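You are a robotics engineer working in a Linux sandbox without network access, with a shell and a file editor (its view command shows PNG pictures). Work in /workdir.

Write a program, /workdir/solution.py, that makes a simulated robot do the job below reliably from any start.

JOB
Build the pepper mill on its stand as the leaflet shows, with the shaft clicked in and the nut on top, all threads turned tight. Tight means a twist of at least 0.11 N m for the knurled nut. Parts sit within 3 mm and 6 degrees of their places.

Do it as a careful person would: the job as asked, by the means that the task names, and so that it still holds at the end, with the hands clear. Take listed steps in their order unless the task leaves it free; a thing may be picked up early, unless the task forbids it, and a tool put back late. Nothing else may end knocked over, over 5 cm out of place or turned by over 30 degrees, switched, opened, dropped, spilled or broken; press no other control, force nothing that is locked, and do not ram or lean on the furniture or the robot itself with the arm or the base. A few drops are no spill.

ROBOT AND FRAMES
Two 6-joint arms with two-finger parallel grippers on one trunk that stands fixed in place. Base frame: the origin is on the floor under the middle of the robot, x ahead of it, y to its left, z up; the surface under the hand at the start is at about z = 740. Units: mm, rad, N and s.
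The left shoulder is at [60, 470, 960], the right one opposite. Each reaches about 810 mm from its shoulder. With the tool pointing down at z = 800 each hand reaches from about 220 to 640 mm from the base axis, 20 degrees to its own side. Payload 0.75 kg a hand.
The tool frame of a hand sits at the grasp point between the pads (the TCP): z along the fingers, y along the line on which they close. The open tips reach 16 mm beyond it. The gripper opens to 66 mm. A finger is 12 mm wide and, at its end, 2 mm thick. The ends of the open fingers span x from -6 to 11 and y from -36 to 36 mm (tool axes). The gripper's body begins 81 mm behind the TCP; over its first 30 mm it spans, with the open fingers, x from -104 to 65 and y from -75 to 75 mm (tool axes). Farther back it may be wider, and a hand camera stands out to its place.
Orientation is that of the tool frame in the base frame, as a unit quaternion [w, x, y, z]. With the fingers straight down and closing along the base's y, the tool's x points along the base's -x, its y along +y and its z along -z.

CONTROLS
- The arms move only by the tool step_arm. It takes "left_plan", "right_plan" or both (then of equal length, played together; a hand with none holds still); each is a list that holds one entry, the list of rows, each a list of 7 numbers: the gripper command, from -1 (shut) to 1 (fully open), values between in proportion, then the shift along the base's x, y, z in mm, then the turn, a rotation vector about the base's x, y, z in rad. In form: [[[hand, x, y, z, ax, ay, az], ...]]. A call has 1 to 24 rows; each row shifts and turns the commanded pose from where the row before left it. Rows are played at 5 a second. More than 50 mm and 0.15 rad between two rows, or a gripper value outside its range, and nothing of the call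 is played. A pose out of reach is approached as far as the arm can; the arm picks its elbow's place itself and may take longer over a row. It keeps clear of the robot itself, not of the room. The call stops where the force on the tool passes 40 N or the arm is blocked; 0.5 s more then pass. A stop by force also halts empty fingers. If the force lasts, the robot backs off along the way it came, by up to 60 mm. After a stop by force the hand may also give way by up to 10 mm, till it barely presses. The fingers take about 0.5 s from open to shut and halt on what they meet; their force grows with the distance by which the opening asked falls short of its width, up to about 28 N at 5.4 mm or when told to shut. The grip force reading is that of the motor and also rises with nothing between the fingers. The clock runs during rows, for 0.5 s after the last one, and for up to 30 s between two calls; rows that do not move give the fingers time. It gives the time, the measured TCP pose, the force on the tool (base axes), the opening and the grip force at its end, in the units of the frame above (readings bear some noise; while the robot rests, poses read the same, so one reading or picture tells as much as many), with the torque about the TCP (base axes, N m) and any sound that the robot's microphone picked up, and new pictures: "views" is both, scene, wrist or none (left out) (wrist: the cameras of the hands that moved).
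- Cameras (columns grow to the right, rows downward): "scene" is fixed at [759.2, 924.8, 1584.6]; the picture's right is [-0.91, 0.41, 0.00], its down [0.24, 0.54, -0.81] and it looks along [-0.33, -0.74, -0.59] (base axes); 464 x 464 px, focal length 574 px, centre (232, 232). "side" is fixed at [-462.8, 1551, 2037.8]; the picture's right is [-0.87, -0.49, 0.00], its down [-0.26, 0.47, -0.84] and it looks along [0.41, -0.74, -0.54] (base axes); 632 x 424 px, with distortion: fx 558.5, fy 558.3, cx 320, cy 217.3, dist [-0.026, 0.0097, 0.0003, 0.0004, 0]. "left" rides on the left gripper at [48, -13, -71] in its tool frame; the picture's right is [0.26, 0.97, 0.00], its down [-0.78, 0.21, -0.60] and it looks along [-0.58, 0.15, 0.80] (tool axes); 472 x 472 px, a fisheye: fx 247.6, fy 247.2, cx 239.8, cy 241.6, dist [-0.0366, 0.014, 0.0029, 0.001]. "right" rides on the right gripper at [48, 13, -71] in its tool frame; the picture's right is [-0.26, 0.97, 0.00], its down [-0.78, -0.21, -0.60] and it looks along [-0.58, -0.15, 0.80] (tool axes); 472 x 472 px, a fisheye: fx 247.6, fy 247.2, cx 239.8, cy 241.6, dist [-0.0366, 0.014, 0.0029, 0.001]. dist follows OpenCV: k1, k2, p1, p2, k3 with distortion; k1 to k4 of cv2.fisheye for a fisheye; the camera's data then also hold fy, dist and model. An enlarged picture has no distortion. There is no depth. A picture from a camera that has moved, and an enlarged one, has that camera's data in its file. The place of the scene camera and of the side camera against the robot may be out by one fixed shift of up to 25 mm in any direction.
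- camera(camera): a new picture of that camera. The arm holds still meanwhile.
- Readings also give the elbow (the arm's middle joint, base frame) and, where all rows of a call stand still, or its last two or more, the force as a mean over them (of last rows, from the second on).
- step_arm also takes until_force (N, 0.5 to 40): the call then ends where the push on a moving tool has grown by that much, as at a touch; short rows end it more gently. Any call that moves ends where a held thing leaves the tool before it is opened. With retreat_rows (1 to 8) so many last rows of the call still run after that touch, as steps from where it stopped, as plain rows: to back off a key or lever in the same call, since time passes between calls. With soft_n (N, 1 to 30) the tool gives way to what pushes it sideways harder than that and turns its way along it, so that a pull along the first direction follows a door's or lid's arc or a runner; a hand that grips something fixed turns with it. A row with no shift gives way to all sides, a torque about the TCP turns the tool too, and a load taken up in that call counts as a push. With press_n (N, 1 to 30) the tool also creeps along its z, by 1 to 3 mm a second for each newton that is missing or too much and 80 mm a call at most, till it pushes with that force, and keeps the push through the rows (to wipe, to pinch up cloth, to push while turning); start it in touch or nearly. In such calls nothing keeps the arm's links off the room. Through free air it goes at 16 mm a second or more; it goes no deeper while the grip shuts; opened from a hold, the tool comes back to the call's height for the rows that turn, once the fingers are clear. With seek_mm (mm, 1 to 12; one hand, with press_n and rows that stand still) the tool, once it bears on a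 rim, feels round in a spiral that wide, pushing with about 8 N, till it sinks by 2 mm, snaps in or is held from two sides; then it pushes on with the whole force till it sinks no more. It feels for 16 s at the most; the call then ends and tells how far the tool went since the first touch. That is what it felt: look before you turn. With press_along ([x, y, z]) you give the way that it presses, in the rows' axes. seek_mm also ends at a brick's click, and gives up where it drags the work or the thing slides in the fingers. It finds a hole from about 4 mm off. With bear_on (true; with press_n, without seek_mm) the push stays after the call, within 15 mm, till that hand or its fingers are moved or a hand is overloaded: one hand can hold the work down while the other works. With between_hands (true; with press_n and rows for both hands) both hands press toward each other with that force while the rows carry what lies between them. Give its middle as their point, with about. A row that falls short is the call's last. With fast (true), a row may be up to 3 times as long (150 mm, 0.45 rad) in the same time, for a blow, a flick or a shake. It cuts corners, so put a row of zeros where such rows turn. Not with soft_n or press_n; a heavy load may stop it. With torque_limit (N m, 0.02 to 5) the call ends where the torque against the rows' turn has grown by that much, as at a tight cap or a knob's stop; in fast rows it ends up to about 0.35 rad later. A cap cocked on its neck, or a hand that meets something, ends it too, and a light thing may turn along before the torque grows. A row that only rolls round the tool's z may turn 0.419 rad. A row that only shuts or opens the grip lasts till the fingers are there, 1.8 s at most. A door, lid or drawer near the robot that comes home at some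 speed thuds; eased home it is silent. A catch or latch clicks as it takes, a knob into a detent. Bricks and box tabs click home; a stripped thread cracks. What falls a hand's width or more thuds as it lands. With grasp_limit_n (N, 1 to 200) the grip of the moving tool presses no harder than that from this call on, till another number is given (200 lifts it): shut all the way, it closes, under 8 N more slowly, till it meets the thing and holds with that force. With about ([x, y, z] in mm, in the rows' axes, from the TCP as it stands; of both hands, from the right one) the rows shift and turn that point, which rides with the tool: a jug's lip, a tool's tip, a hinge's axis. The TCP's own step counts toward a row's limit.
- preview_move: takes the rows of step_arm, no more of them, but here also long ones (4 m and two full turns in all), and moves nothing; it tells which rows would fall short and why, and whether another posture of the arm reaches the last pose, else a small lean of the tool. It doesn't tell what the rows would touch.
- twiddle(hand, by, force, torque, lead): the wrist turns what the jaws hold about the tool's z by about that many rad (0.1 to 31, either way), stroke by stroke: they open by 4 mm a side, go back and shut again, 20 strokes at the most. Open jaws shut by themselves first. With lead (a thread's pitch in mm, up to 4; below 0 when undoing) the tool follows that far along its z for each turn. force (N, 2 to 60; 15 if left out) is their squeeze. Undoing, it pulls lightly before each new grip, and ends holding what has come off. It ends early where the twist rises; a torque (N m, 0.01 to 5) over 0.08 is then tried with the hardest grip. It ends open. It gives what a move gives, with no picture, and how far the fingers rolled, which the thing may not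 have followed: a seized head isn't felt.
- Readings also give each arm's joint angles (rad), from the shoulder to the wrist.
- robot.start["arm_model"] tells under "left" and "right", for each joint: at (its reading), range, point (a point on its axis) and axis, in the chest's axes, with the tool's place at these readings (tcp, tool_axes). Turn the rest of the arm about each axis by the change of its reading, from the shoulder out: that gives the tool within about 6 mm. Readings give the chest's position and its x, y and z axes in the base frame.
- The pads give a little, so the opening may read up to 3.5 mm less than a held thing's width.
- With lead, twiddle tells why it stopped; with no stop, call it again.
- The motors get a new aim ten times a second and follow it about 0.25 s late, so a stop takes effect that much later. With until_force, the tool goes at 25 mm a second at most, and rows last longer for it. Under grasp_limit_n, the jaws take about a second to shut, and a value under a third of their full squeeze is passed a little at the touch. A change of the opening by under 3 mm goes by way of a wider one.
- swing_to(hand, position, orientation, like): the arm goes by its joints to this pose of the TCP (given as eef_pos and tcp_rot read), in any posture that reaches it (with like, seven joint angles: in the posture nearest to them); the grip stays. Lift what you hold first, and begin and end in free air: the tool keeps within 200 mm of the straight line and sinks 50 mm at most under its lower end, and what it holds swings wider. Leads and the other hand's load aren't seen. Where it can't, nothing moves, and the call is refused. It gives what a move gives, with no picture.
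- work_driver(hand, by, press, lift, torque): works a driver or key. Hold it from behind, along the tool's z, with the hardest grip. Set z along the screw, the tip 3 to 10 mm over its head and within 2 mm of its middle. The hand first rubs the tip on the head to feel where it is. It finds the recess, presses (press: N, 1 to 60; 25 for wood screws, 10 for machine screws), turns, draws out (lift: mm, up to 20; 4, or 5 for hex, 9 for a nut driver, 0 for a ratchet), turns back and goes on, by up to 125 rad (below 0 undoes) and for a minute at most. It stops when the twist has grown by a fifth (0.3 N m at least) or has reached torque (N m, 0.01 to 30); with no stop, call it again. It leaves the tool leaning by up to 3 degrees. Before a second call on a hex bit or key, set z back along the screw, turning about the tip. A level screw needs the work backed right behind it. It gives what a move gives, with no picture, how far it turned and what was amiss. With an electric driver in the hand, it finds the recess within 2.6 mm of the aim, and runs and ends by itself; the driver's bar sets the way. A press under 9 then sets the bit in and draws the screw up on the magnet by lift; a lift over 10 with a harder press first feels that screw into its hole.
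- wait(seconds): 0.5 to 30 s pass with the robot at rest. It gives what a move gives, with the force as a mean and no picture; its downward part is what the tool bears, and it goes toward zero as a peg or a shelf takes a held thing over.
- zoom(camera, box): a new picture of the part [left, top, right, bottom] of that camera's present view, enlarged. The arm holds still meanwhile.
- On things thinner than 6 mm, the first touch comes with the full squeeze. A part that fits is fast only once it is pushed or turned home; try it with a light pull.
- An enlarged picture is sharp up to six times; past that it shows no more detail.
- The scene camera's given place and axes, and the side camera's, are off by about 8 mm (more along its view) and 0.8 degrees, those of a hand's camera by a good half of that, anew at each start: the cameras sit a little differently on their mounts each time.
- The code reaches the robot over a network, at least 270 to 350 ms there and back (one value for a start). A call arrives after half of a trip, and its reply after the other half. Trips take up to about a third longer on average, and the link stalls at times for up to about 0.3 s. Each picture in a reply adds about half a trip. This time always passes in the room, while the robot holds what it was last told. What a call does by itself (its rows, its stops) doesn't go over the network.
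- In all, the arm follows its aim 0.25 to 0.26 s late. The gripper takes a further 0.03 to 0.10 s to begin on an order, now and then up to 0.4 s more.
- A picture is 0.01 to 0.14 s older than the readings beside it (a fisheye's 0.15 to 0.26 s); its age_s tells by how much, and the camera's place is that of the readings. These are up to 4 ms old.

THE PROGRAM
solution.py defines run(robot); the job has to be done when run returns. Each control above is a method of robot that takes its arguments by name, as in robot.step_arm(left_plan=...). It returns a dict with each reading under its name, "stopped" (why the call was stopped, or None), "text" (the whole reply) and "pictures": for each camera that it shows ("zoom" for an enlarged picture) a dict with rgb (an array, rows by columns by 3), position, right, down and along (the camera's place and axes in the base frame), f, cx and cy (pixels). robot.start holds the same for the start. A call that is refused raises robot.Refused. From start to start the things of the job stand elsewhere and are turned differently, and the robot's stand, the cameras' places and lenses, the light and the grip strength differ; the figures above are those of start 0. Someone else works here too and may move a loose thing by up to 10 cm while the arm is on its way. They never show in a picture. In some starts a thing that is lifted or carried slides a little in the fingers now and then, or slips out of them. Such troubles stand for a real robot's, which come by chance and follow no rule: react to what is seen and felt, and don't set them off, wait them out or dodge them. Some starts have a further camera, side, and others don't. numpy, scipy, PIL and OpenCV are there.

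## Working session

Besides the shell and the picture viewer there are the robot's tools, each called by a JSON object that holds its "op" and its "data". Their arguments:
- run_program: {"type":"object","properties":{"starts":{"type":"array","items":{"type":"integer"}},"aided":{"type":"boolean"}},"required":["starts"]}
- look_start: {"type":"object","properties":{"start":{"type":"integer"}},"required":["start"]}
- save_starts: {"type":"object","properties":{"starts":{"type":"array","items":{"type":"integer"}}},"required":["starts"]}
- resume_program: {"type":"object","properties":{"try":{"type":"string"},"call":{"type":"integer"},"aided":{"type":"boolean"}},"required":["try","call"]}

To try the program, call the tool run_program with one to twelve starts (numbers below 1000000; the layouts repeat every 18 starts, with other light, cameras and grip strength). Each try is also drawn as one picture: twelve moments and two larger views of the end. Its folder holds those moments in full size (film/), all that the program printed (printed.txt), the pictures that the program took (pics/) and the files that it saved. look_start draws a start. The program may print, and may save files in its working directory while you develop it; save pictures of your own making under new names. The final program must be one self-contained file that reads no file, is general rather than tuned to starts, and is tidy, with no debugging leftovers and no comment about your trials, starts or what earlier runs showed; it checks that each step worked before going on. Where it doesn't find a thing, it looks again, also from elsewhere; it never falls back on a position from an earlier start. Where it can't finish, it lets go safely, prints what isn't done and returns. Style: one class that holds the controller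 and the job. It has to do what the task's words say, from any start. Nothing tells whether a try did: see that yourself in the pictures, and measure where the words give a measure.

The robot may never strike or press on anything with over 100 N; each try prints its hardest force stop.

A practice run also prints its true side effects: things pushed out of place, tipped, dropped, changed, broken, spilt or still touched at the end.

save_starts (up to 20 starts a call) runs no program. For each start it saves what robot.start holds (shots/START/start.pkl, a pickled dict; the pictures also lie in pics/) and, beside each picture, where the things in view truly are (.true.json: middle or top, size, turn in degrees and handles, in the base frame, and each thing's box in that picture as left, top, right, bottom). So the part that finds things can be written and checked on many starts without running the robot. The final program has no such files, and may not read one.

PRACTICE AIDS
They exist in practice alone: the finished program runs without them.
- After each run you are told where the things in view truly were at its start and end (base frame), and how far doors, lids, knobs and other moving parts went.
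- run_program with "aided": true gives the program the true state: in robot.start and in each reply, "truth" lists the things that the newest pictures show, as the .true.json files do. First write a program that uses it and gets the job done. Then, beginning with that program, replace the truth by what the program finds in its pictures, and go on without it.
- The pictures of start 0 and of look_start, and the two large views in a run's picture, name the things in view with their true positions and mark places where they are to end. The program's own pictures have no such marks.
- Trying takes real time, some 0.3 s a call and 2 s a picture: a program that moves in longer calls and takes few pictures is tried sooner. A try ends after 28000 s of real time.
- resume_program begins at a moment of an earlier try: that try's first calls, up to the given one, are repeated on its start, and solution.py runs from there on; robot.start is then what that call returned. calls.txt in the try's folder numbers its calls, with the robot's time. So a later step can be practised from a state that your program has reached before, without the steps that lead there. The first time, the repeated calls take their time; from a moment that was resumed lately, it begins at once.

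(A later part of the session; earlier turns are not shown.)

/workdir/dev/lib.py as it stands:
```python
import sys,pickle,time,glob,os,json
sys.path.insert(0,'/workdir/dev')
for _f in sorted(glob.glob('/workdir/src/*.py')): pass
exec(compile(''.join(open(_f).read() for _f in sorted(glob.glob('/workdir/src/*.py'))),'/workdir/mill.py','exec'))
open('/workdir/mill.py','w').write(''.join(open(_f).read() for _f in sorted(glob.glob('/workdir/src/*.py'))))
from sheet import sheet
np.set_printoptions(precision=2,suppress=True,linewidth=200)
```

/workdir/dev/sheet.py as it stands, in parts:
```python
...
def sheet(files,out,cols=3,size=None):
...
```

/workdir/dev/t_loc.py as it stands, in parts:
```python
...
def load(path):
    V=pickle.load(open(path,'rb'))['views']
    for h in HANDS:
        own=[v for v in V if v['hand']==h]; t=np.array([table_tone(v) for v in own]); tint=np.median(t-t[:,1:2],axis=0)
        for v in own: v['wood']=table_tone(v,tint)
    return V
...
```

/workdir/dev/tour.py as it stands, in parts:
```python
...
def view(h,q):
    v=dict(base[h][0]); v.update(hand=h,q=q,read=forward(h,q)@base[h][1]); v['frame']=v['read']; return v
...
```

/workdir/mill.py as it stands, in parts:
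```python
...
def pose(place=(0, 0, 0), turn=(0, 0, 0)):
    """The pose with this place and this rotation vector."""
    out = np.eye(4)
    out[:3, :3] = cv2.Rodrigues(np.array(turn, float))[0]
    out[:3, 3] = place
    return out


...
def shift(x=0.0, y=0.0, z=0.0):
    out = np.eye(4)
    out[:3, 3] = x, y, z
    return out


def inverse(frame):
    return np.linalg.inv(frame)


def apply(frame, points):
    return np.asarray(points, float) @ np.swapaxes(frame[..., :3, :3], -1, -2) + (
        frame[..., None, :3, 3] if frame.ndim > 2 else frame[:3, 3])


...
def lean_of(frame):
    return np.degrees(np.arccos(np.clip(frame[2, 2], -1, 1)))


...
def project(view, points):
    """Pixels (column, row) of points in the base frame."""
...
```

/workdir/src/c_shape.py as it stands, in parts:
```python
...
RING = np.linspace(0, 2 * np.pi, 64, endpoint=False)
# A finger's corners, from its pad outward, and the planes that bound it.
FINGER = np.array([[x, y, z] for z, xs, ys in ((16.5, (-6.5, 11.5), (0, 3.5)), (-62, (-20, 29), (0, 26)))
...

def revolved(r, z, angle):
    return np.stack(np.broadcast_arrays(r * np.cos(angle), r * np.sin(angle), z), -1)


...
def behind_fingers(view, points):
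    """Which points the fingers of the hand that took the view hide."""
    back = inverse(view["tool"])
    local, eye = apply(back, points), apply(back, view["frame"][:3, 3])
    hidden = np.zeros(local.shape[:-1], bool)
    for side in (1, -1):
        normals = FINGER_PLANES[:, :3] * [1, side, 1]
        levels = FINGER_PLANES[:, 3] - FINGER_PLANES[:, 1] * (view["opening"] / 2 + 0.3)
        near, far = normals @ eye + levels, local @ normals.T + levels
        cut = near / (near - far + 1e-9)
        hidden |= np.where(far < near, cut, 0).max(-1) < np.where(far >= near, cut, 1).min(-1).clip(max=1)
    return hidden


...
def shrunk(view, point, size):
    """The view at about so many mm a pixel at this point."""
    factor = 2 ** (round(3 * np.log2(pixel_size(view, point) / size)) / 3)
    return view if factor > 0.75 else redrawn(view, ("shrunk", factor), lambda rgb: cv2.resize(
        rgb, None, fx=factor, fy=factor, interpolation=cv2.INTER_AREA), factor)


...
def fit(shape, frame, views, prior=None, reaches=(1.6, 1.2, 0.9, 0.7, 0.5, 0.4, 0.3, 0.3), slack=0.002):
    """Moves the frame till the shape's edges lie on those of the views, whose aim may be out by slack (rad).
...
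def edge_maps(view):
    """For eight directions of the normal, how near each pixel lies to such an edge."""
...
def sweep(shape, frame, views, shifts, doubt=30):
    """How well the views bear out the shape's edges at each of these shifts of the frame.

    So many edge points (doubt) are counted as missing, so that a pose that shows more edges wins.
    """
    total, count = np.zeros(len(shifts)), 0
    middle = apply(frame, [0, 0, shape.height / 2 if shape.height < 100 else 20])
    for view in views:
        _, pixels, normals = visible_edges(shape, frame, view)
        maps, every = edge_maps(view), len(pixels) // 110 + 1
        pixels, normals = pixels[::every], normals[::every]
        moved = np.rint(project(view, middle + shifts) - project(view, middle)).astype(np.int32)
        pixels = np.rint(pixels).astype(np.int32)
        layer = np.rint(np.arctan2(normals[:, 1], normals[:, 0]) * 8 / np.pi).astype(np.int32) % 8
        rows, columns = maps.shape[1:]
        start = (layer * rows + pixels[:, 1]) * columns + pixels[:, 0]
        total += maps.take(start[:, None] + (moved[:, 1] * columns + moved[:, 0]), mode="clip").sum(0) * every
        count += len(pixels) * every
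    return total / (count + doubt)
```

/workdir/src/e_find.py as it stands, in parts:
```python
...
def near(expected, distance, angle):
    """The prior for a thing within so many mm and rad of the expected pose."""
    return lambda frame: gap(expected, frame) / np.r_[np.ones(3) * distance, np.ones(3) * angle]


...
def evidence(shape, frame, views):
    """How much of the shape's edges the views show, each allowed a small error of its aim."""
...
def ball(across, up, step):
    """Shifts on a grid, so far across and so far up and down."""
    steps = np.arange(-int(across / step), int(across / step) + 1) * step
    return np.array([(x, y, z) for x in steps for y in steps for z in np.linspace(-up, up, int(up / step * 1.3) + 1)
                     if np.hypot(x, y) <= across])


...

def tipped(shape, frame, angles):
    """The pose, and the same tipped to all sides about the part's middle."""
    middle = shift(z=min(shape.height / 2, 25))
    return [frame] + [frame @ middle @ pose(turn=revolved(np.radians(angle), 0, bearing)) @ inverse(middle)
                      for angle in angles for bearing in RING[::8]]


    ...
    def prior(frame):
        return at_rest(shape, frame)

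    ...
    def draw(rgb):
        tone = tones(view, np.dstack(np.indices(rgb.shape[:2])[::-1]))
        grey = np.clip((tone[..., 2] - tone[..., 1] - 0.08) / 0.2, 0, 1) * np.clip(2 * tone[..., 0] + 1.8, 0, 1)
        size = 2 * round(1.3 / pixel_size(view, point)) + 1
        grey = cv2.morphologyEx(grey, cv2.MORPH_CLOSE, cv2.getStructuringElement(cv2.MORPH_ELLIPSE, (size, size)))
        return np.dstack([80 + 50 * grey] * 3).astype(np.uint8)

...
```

View /workdir/v/a.png

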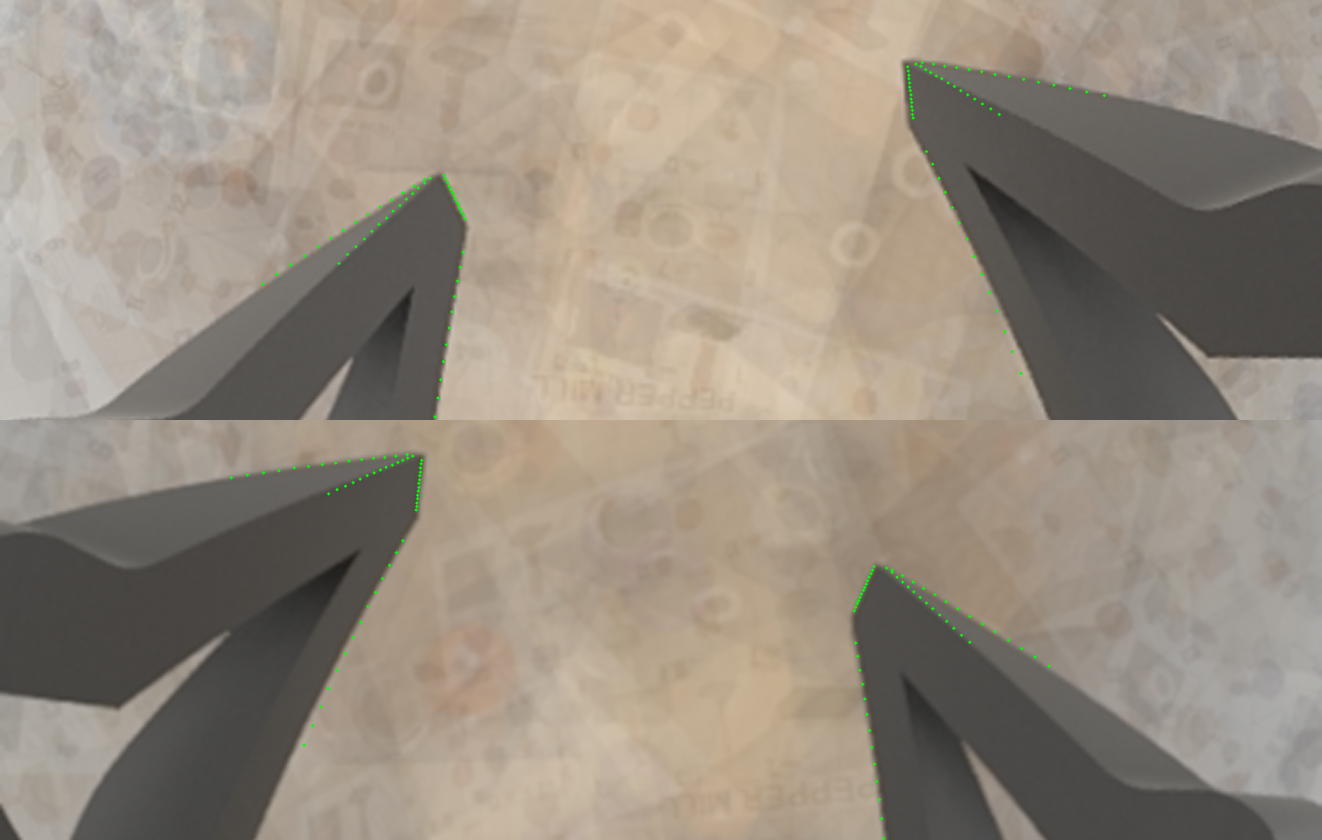

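```bash
cd /workdir && python3 - <<'E'
p='src/c_shape.py'; s=open(p).read()
a=s.index("# A finger's corners"); b=s.index("def revolved")
s=s[:a]+'''

def wedge(tip, root):
    """A finger's corners, from its pad outward. Each end is given as its z, its least and greatest x, its thickness."""
    return np.array([[x, y, z] for z, *xs, thick in (tip, root) for x in xs for y in (0, thick)])


FINGER = wedge((16.5, -6.5, 11.5, 3.5), (-62, -20, 29, 26))
FINGER_PLANES = np.unique(ConvexHull(wedge((16.3, -2.3, 9.6, 1.8), (-62, -19.5, 28, 32))).equations.round(4), axis=0)


'''+s[b:]
s=s.replace('''(view["opening"] / 2 + 0.3)''','''(view["opening"] / 2 + 0.5 + 0.8 * side)''')
s=s.replace('''        maps, every = edge_maps(view), len(pixels) // 110 + 1
        pixels, normals = pixels[::every], normals[::every]
        moved = np.rint(project(view, middle + shifts) - project(view, middle)).astype(np.int32)
        pixels = np.rint(pixels).astype(np.int32)
        layer = np.rint(np.arctan2(normals[:, 1], normals[:, 0]) * 8 / np.pi).astype(np.int32) % 8
        rows, columns = maps.shape[1:]
        start = (layer * rows + pixels[:, 1]) * columns + pixels[:, 0]
        total += maps.take(start[:, None] + (moved[:, 1] * columns + moved[:, 0]), mode="clip").sum(0) * every
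        count += len(pixels) * every
''','''        moved = np.rint(project(view, middle + shifts) - project(view, middle)).astype(np.int32)
        pixels, maps = np.rint(pixels).astype(np.int32), edge_maps(view)
        layer = np.rint(np.arctan2(normals[:, 1], normals[:, 0]) * 8 / np.pi).astype(np.int32) % 8
        rows, columns = maps.shape[1:]
        start = np.unique((layer * rows + pixels[:, 1]) * columns + pixels[:, 0])
        if len(start):
            some = start[::len(start) // 110 + 1, None]
            total += maps.take(some + (moved[:, 1] * columns + moved[:, 0]), mode="clip").mean(0) * len(start)
            count += len(start)
''')
open(p,'w').write(s)
p='src/e_find.py'; s=open(p).read()
s=s.replace('''def tipped(''','''def refit(shape, frames, views, prior, across, up, slack=0.0004):
    """The best fit near these poses, of which the first is the expected one: its evidence and its pose."""
    size = float(np.clip(shape.radius / 40, 0.25, 0.5))
    small = [shrunk(view, apply(frames[0], shape.outline[:, 1].max() * UP), size) for view in views]
    shifts, starts = ball(across, up, 1.6 * size), []
    for frame in frames:
        scores = sweep(shape, frame, small, shifts, 100)
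        for _ in range(4):
            best = scores.argmax()
            starts.append((scores[best], shift(*shifts[best]) @ frame))
            scores[np.linalg.norm((shifts - shifts[best]) * [1, 1, 0.5], axis=1) < 1.5] = -1
    starts = frames[:1] + [frame for _, frame in sorted(starts, key=lambda start: -start[0])[:4]]
    fits = [fit(shape, frame, views, prior, np.array([3, 2.4, 1.8, 1.3, 1, 0.8, 0.7]) * size, slack)[0] for frame in starts]
    results = [(evidence(shape, frame, views), frame) for frame in fits]
    return max(results, key=lambda result: result[0] - 0.003 * (prior(result[1]) ** 2).sum())


def tipped(''')
open(p,'w').write(s)
E
cat > dev/t_hand.py <<'E'
from prof import *
ims=[]
for run in sys.argv[1:]:
  V=pickle.load(open(f'runs/{run}/log.pkl','rb'))['views']; last=None
  for i,v in enumerate(V):
    if 'before' not in v: continue
    for k in [k for k in v if not isinstance(k,str)]: del v[k]
    n=v['fit'][0][0]; sh=SHAPES[n]
    if last!=n: rel=inverse(v['tool'])@v['before']
    last=n; before=v['tool']@rel; t=time.process_time()
    ev,F=refit(sh,tipped(sh,before,[]),[v],near(before,(2,2,1.5),.02),4,3)
    g=gap(rel,inverse(v['tool'])@F)*[1,1,1,57,57,57]
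    print(i,n,v['hand'],'tool-frame',g.round(1),'ev %.2f'%ev,'lean %.1f'%lean_of(F),v['truth'].get({'ring':'grinding ring','bush':'guide bush','plate':'drive plate','nut':'knurled nut'}.get(n,'mill '+n),{}).get('tilt'),'%.2fs'%(time.process_time()-t))
    ims.append(draw(v,sh,F))
sheet(ims,'v/a.png',7,270)
E
rm v/a.png; python3 dev/t_hand.py 019_start16 019_start9 017_start16 015_start9 015_start0
cat > dev/t_tip.py <<'E'
from prof import *
V=pickle.load(open('runs/019_start16/log.pkl','rb'))['views']
idx=[i for i,v in enumerate(V) if 'blockers' in v][2:]
F0=V[idx[0]]['fit'][0][1]
for a,b in zip(idx[::2],idx[1::2]):
    views=[V[a],V[b]]
    for v in views:
        for k in [k for k in v if not isinstance(k,str)]: del v[k]
    for off in([0,0,0],[2,2,1],[-3,-1,-1]):
        F1=shift(*off)@F0; ev,F=refit(TIP,[F1],views,near(F1,(3,3,2),np.array([.0005,.0005,.01])),6,3); print(gap(F0,F)[:3].round(1),'%.2f'%ev,end=' | ')
    print(a)
E
python3 dev/t_tip.py
```

```text
5 shaft right tool-frame [ 0.   0.4  0.2  0.2 -0.4 -1.6] ev 0.29 lean 1.0 0 0.09s
6 shaft right tool-frame [-0.2  0.5 -0.  -0.  -0.5 -1.5] ev 0.31 lean 0.6 1 0.10s
13 ring right tool-frame [-0.6  0.1 -0.6 -0.2 -0.7 -0.2] ev 0.39 lean 1.5 1 0.13s
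14 ring right tool-frame [-0.7  0.2 -0.7 -0.2 -1.  -0.2] ev 0.37 lean 0.5 1 0.13s
21 spring right tool-frame [-0.9 -0.1  0.9  0.5 -0.9  0.5] ev 0.16 lean 6.0 4 0.09s
22 spring right tool-frame [ 0.8 -0.2 -1.3  2.4 -0.6  2.3] ev 0.17 lean 3.4 6 0.10s
29 foot left tool-frame [ 0.8  2.2 -1.4 -0.1  0.4 -0.1] ev 0.39 lean 0.4 0 0.18s
30 foot left tool-frame [ 0.6  2.3 -1.  -0.1  0.5 -0.1] ev 0.37 lean 0.6 1 0.14s
37 band left tool-frame [ 2.5 -0.5  0.1 -0.1  0.5 -0.1] ev 0.38 lean 0.3 0 0.20s
38 band left tool-frame [ 2.5 -0.5  0.1 -0.   0.6 -0. ] ev 0.40 lean 0.8 1 0.20s
45 waist right tool-frame [ 0.9  0.  -0.6  0.  -0.   0. ] ev 0.34 lean 0.4 0 0.18s
46 waist right tool-frame [ 1.   0.  -0.6 -0.  -0.1 -0. ] ev 0.40 lean 2.0 2 0.15s
53 window left tool-frame [ 1.2 -0.2 -1.5  0.2 -1.   0.2] ev 0.30 lean 0.2 0 0.17s
54 window left tool-frame [ 1.2 -0.2 -1.7  0.2 -1.1  0.2] ev 0.26 lean 1.2 1 0.21s
61 shoulder left tool-frame [ 1.4  1.3 -0.2 -0.3  0.8 -0.3] ev 0.36 lean 0.7 0 0.12s
62 shoulder left tool-frame [ 1.1  1.3 -0.1 -0.3  0.6 -0.3] ev 0.41 lean 0.2 0 0.13s
69 bush right tool-frame [-0.   0.5 -2.3  0.1 -0.   0.1] ev 0.33 lean 2.6 0 0.12s
70 bush right tool-frame [-1.8  0.3 -1.8 -0.9  0.5 -0.7] ev 0.30 lean 1.3 5 0.11s
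5 shaft right tool-frame [-0.3  1.3  0.  -0.9 -2.3  0. ] ev 0.27 lean 1.3 0 0.12s
6 shaft right tool-frame [-0.3  1.4  0.4 -0.6 -2.2 -0.5] ev 0.30 lean 1.7 3 0.17s
13 ring right tool-frame [ 0.9  0.9  0.   0.1 -0.   0.1] ev 0.03 lean 1.0 0 0.10s
14 ring right tool-frame [ 4.1  0.4 -2.1  0.6  0.5  0.5] ev 0.05 lean 1.0 0 0.09s
21 spring right tool-frame [-0.3 -1.2  2.2  2.8  2.7  2.7] ev 0.20 lean 11.5 4 0.09s
22 spring right tool-frame [ 0.4 -0.4 -1.2  2.3  0.4  2.2] ev 0.18 lean 1.4 9 0.09s
29 foot left tool-frame [ 0.7  1.4 -0.3  0.1 -0.9 -0.2] ev 0.05 lean 0.8 0 0.14s
5 shaft right tool-frame [ 1.1 -4.5  3.4 11.3 -2.2 -7.8] ev 0.15 lean 1.9 1 0.08s
[-0. -0. -0.] 0.24 | [3.1 1.4 2.5] 0.11 | [2.9 1.2 0.2] 0.10 | 15
[-0.1 -0.   0.3] 0.28 | [2.3 1.8 1.3] 0.06 | [-3.4 -0.9 -1. ] 0.05 | 23
[-1.5 -0.2  1.1] 0.31 | [-0.5  4.9 -0.6] 0.09 | [-1.8 -0.1 -0.3] 0.22 | 31
[-1.5 -0.5  0.3] 0.29 | [ 3.4 -1.8 -3.9] 0.10 | [-1.5 -0.5  0.2] 0.29 | 39
[ 0.1 -0.1 -0.1] 0.24 | [2.6 3.  1.6] 0.10 | [-3.4 -1.2 -2.1] 0.06 | 47
[-1.4 -0.6 -0.9] 0.26 | [ 2.2  3.1 -1.5] 0.10 | [-1.4 -0.6 -1. ] 0.26 | 55
[-1.7 -2.1  2.8] 0.15 | [-1.5 -1.8  1.1] 0.16 | [-1.4 -1.7  0.3] 0.17 | 63
[ 0.5  0.7 -2.2] 0.14 | [ 3.8  0.6 -1.8] 0.06 | [-2.7 -1.4 -1.5] 0.03 | 71
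```

View /workdir/v/a.png

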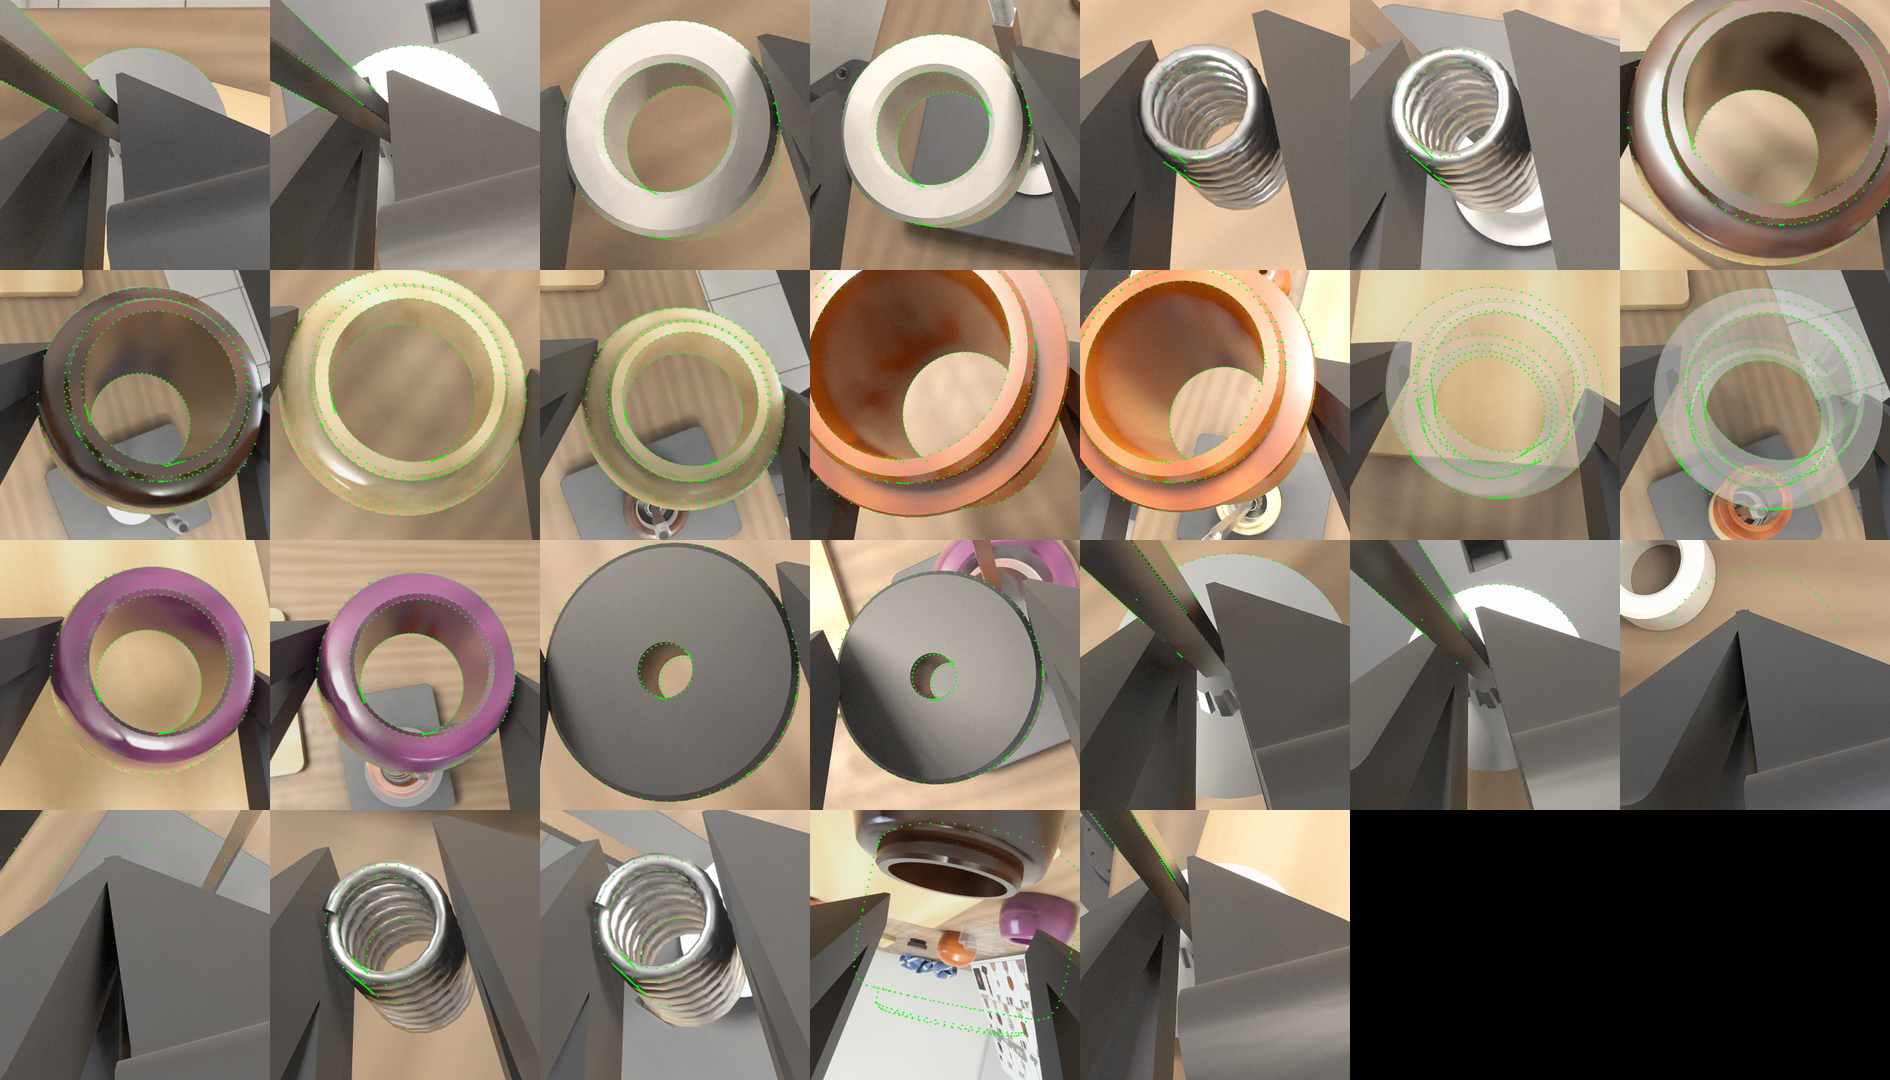

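```bash
cd /workdir && ls src dev && wc -l src/*.py && cat src/a_geo.py src/b_cal.py
```

```text
dev:
__pycache__
ba.py
base.py
crop.py
devrun.py
fing.py
fits.py
fric.py
kfit.py
kin.py
lay.py
lib.py
mkck.py
ortho.py
ov.py
ov2.py
prof.py
prof2.py
prof3.py
seq.py
sheet.py
show.py
t_b.py
t_body.py
t_cal.py
t_cal2.py
t_dbg.py
t_fing.py
t_fing2.py
t_fing3.py
t_hand.py
t_id.py
t_loc.py
t_map.py
t_map2.py
t_meas.py
t_meas2.py
t_plan.py
t_plan2.py
t_spr.py
t_tip.py
t_wood.py
tour.py

src:
a_geo.py
b_cal.py
c_shape.py
d_parts.py
e_find.py
f_plan.py
m_ctl.py
n_plan.py
o_pick.py
p_put.py
  232 src/a_geo.py
  103 src/b_cal.py
  268 src/c_shape.py
   56 src/d_parts.py
  405 src/e_find.py
   89 src/f_plan.py
  222 src/m_ctl.py
  107 src/n_plan.py
   95 src/o_pick.py
  131 src/p_put.py
 1708 total
"""Builds the pepper mill with two soft arms and their hand cameras.

Lengths are in mm. A pose is a 4 x 4 matrix in the base frame.
"""
import itertools
from types import SimpleNamespace

import cv2
import numpy as np
from scipy import ndimage
from scipy.spatial import ConvexHull
from scipy.spatial.transform import Rotation

HANDS = ("left", "right")
OTHER = {"left": "right", "right": "left"}
SIDE = {"left": -1.0, "right": 1.0}
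UP = np.array([0.0, 0.0, 1.0])

# ------------------------------------------------------------------ geometry


def unit(v):
    v = np.asarray(v, float)
    return v / (np.linalg.norm(v, axis=-1, keepdims=True) + 1e-12)


def pose(place=(0, 0, 0), turn=(0, 0, 0)):
    """The pose with this place and this rotation vector."""
    out = np.eye(4)
    out[:3, :3] = cv2.Rodrigues(np.array(turn, float))[0]
    out[:3, 3] = place
    return out


def turn_of(frame):
    return Rotation.from_matrix(frame[..., :3, :3]).as_rotvec()


def spin(axis, angle):
    """Turns about a coordinate axis, one for each angle."""
    angle = np.asarray(angle, float)
    out = np.zeros(angle.shape + (4, 4)) + np.eye(4)
    i, j = (axis + 1) % 3, (axis + 2) % 3
    out[..., i, i] = out[..., j, j] = np.cos(angle)
    out[..., j, i] = np.sin(angle)
    out[..., i, j] = -np.sin(angle)
    return out


def shift(x=0.0, y=0.0, z=0.0):
    out = np.eye(4)
    out[:3, 3] = x, y, z
    return out


def inverse(frame):
    return np.linalg.inv(frame)


def apply(frame, points):
    return np.asarray(points, float) @ np.swapaxes(frame[..., :3, :3], -1, -2) + (
        frame[..., None, :3, 3] if frame.ndim > 2 else frame[:3, 3])


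def nudged(frame, step):
    """The frame shifted by step[:3] and turned about its own origin by step[3:]."""
    out = pose(turn=step[3:]) @ frame
    out[:3, 3] = frame[:3, 3] + step[:3]
    return out


def gap(start, end):
    """The step that nudges start to end."""
    return np.r_[end[:3, 3] - start[:3, 3], turn_of(end @ inverse(start))]


def between(start, end, count):
    step = gap(start, end)
    return np.array([nudged(start, step * k / count) for k in range(1, count + 1)])


def aligned(frame, axis):
    """The frame turned the shortest way till its z lies along the axis."""
    normal = np.cross(frame[:3, 2], unit(axis))
    angle = np.arctan2(np.linalg.norm(normal), frame[:3, 2] @ unit(axis))
    normal = unit(normal) if np.linalg.norm(normal) > 1e-6 else frame[:3, 0]
    return nudged(frame, np.r_[0, 0, 0, normal * angle])


def lean_of(frame):
    return np.degrees(np.arccos(np.clip(frame[2, 2], -1, 1)))


def yaw_of(frame):
    return np.arctan2(frame[1, 0] - frame[0, 1], frame[0, 0] + frame[1, 1])


def wrap(angle, period=2 * np.pi):
    return (angle + period / 2) % period - period / 2


def skew(v):
    return np.cross(np.eye(3), v[..., None, :])


def hand_turn(heading, lean, camera_on_top=True):
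    """Fingers down, then leant by so many degrees toward the heading (rad)."""
    down = spin(2, heading) @ spin(1, np.pi - np.radians(lean))
    return down @ spin(2, np.pi) if camera_on_top else down


# ------------------------------------------------------------------ the arms

UPPER_ARM = np.array([59.55, 0.0, 300.0])
FOREARM = 300.0
HAND_LENGTH = 199.7
JOINT_LOW = np.array([-3.054, -1.815, 0.035, -3.054, -1.832, -3.054])
JOINT_HIGH = np.array([3.054, 1.221, 3.106, 3.054, 2.199, 3.054])
MAX_OPENING = 66.0


def shoulder_of(hand):
    return np.array([60.0, -470.0 * SIDE[hand], 960.0])


def links(hand, q):
    """Frames of the upper arm, the forearm, the wrist and the tool."""
    q = np.asarray(q, float)
    side = SIDE[hand]
    upper = shift(*shoulder_of(hand)) @ spin(2, side * q[..., 0]) @ spin(1, q[..., 1])
    fore = upper @ shift(*UPPER_ARM) @ spin(1, q[..., 2])
    wrist = fore @ shift(z=FOREARM) @ spin(2, side * q[..., 3]) @ spin(1, q[..., 4])
    return upper, fore, wrist, wrist @ spin(2, side * q[..., 5]) @ shift(z=HAND_LENGTH)


def forward(hand, q):
    return links(hand, q)[3]


def solve_joints(hand, tool, flip):
    """Joint angles for tool poses, with the wrist bent as flip (1 or -1) says; NaN out of reach."""
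    side, length = SIDE[hand], np.linalg.norm(UPPER_ARM)
    crank = np.arctan2(UPPER_ARM[0], UPPER_ARM[2])
    wrist = tool[..., :3, 3] - tool[..., :3, 2] * HAND_LENGTH - shoulder_of(hand)
    cosine = ((wrist ** 2).sum(-1) - length ** 2 - FOREARM ** 2) / (2 * length * FOREARM)
    elbow = np.arccos(np.where(np.abs(cosine) < 1, cosine, np.nan))
    lift = np.arctan2(np.hypot(wrist[..., 0], wrist[..., 1]), wrist[..., 2])
    lift = lift - np.arctan2(FOREARM * np.sin(elbow), length + FOREARM * np.cos(elbow))
    yaw = np.arctan2(wrist[..., 1], wrist[..., 0])
    rest = spin(1, -lift - elbow) @ spin(2, -yaw) @ tool
    return np.stack([
        side * yaw, lift - crank, elbow + crank,
        side * np.arctan2(flip * rest[..., 1, 2], flip * rest[..., 0, 2]),
        flip * np.arccos(np.clip(rest[..., 2, 2], -1, 1)),
        side * np.arctan2(flip * rest[..., 2, 1], -flip * rest[..., 2, 0])], -1)


def within_range(q, margin=0.08):
    return ((q > JOINT_LOW + margin) & (q < JOINT_HIGH - margin)).all(-1)


def loads(hand, q):
    """The lever of the hand's weight about each joint, in units of 100 mm."""
    upper, fore, wrist, tool = links(hand, q)
    weight = tool[..., :3, 3] - 100 * tool[..., :3, 2] - 30 * tool[..., :3, 0]
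    hinges = [(upper, 1), (fore, 1), (fore, 2), (wrist, 1), (tool, 2)]
    levers = [np.cross(weight - f[..., :3, 3], f[..., :3, k])[..., 2] / 100 for f, k in hinges]
    return np.stack([0 * levers[0]] + levers, -1) * [1, 1, 1, SIDE[hand], 1, SIDE[hand]]


def dead_band(hand, q):
    """Middle and half width of the range in which each joint rests beside its command."""
    load = loads(hand, q)
    middle = load * [0, 4.4, 2.2, 2.0, 2.0, 2.0]
    half = np.abs(load) * [0, 3.9, 1.9, 0, 0, 0] + [2.3, 0, 0, 2.8, 4.0, 3.0]
    return middle / 1000, half / 1000


# ------------------------------------------------------------------ cameras


def camera_frame(picture):
    frame = np.eye(4)
    u, _, v = np.linalg.svd(np.stack([picture[k] for k in ("right", "down", "along")], 1))
    frame[:3, :3] = u @ v
    frame[:3, 3] = picture["position"]
    return frame


def fisheye_radius(angle, dist):
    return angle * (1 + sum(k * angle ** (2 * n + 2) for n, k in enumerate(dist)))


def project(view, points):
    """Pixels (column, row) of points in the base frame."""
    frame = view["frame"]
    local = (np.asarray(points, float) - frame[:3, 3]) @ frame[:3, :3]
    if view.get("model") == "fisheye":
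        off = np.linalg.norm(local[..., :2], axis=-1, keepdims=True) + 1e-9
        angle = np.minimum(np.arctan2(off, local[..., 2:]), 1.5)
        flat = local[..., :2] / off * fisheye_radius(angle, view["dist"])
    else:
        flat = local[..., :2] / np.maximum(local[..., 2:], 1e-3)
    return flat * [view["f"], view.get("fy", view["f"])] + [view["cx"] - 0.5, view["cy"] - 0.5]


def bearings(view, pixels):
    """Unit rays through pixels, in the camera's axes."""
    flat = np.asarray(pixels, float) - [view["cx"] - 0.5, view["cy"] - 0.5]
    flat = flat / [view["f"], view.get("fy", view["f"])]
    if view.get("model") != "fisheye":
        return unit(np.concatenate([flat, np.ones_like(flat[..., :1])], -1))
    radius = np.linalg.norm(flat, axis=-1, keepdims=True) + 1e-9
    angle = radius
    for _ in range(6):
        angle = angle * radius / fisheye_radius(angle, view["dist"])
    return np.concatenate([flat / radius * np.sin(angle), np.cos(angle)], -1)


def on_plane(view, pixels, height):
    """Where the rays through pixels meet the level plane at this height."""
    eye = view["frame"][:3, 3]
    rays = bearings(view, pixels) @ view["frame"][:3, :3].T
    return eye + rays * (height - eye[2]) / np.minimum(rays[..., 2:], -1e-3)


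def sample(image, pixels):
    """The image's values at pixels (an array of rows by columns by 2)."""
    return cv2.remap(image, pixels.astype(np.float32), None, cv2.INTER_LINEAR,
                     borderMode=cv2.BORDER_REPLICATE)


# ------------------------------------------------------------------ self-calibration

# An arm's errors: six joint zeros, the bend of five joints under load, the camera's mount.
ERROR_SPREAD = np.r_[np.radians([1, 1, 1, 3, 3, 3]), np.radians([0.05, 0.05, 0.1, 0.1, 0.1]),
                     4, 4, 4, np.radians([0.5, 0.5, 0.5])]


def true_joints(hand, q, errors):
    return q + errors[:6] + loads(hand, q) * np.r_[0, errors[6:11]]


def true_camera(view, errors):
    """Where a hand's camera was for this view, given the errors of its arm."""
    hand, q = view["hand"], view["q"]
    tool = forward(hand, true_joints(hand, q, errors))
    return tool @ nudged(inverse(forward(hand, q)) @ view["read"], errors[11:])


def feature_tracks(views):
    """Rows of (view, point, ray in the camera's axes) for spots that several views show."""
    sift, matcher = cv2.SIFT_create(900, contrastThreshold=0.012), cv2.BFMatcher()
    rays, marks = [], []
    for view in views:
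        spots, mark = sift.detectAndCompute(cv2.cvtColor(view["rgb"], cv2.COLOR_RGB2GRAY), view["free"])
        rays.append(bearings(view, np.array([s.pt for s in spots]) - 0.25))
        marks.append(np.sqrt(mark / mark.sum(1, keepdims=True)))
    group = {}

    def root(key):
        while group.setdefault(key, key) != key:
            key = group[key]
        return key

    for i, j in itertools.combinations(range(len(views)), 2):
        first, second = views[i]["read"], views[j]["read"]
        pairs = np.array([(a.queryIdx, a.trainIdx) for a, b in matcher.knnMatch(marks[i], marks[j], 2)
                          if a.distance < 0.8 * b.distance], int).reshape(-1, 2)
        a, b = rays[i][pairs[:, 0]], rays[j][pairs[:, 1]]
        normal = unit(np.cross(second[:3, 3] - first[:3, 3], a @ first[:3, :3].T))
        near = np.abs((normal * (b @ second[:3, :3].T)).sum(1)) < 0.2
        if near.sum() < 14:
            continue
        a, b = a[near], b[near]
        good = cv2.findEssentialMat(a[:, :2] / a[:, 2:], b[:, :2] / b[:, 2:], np.eye(3),
                                    cv2.USAC_DEFAULT, 0.999, 0.003)[1]
        if good is not None and good.sum() >= 12:
            for u, v in pairs[near][good[:, 0] > 0]:
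                group[root((i, u))] = root((j, v))
    tracks = {}
    for key in list(group):
        tracks.setdefault(root(key), []).append(key)
    tracks = [t for t in tracks.values() if len({i for i, _ in t}) == len(t)]
    return np.array([(i, n, *rays[i][u]) for n, t in enumerate(tracks) for i, u in t]).reshape(-1, 5)


def adjust_arms(views, tracks):
    """Bundle adjustment for both arms' errors.

    Gives the errors, their covariance, the points seen and how many of them fit each view.
    """
    seen, point = tracks[:, 0].astype(int), tracks[:, 1].astype(int)
    size, count = len(ERROR_SPREAD), point.max() + 1
    spread = np.tile(ERROR_SPREAD, 2)
    errors = np.zeros(2 * size)

    def per_point(values):
        total = np.zeros((count,) + values.shape[1:])
        np.add.at(total, point, values)
        return total

    weight = np.ones(len(tracks))
    for tolerance in (0.05, 0.03, 0.02, 0.012, 0.008, 0.005, 0.004, 0.003, 0.002, 0.002, 0.002):
        frames, slopes = np.zeros((len(views), 4, 4)), np.zeros((len(views), 6, 2 * size))
        for n, view in enumerate(views):
            own = HANDS.index(view["hand"]) * size + np.arange(size)
            frames[n] = true_camera(view, errors[own])
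            for k, change in zip(own, np.diag(ERROR_SPREAD) * 0.01):
                slopes[n, :, k] = gap(frames[n], true_camera(view, errors[own] + change)) * 100
        eyes = frames[seen, :3, 3]
        rays = np.einsum("nij,nj->ni", frames[seen, :3, :3], tracks[:, 2:])
        across = np.eye(3) - rays[:, :, None] * rays[:, None, :]
        reach = np.full(len(tracks), 500.0)
        for _ in range(3):
            pull = across * (weight / reach ** 2 + 1e-14)[:, None, None]
            points = np.linalg.solve(per_point(pull) + 1e-16 * np.eye(3), per_point(pull @ eyes[:, :, None]))[..., 0]
            reach = np.maximum(np.linalg.norm(points[point] - eyes, axis=1), 100)
            miss = unit(points[point] - eyes) - rays
            weight = 1 / (1 + (miss ** 2).sum(1) / tolerance ** 2) ** 2
        by_point = across / reach[:, None, None]
        by_error = -by_point @ slopes[seen, :3] + skew(rays) @ slopes[seen, 3:]
        trust = (weight / max(tolerance, 0.003) ** 2)[:, None, None]
        own = np.linalg.inv(per_point(by_point @ by_point * trust) + 1e-8 * np.eye(3))
        mixed = per_point(by_point @ by_error * trust)
        reduced = by_error - by_point @ (own @ mixed)[point]
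        reduced, rest = [(x * np.sqrt(trust)).reshape(len(tracks) * 3, -1) for x in (reduced, miss[:, :, None])]
        covariance = np.linalg.inv(reduced.T @ reduced + np.eye(2 * size))
        errors -= spread * (covariance @ (reduced.T @ rest[:, 0] + errors / spread))
    fits = weight > 0.25
    firm = np.bincount(point[fits], minlength=count) >= 3
    return (dict(zip(HANDS, errors.reshape(2, size))), covariance, points[firm],
            np.bincount(seen[fits], minlength=len(views)))
```

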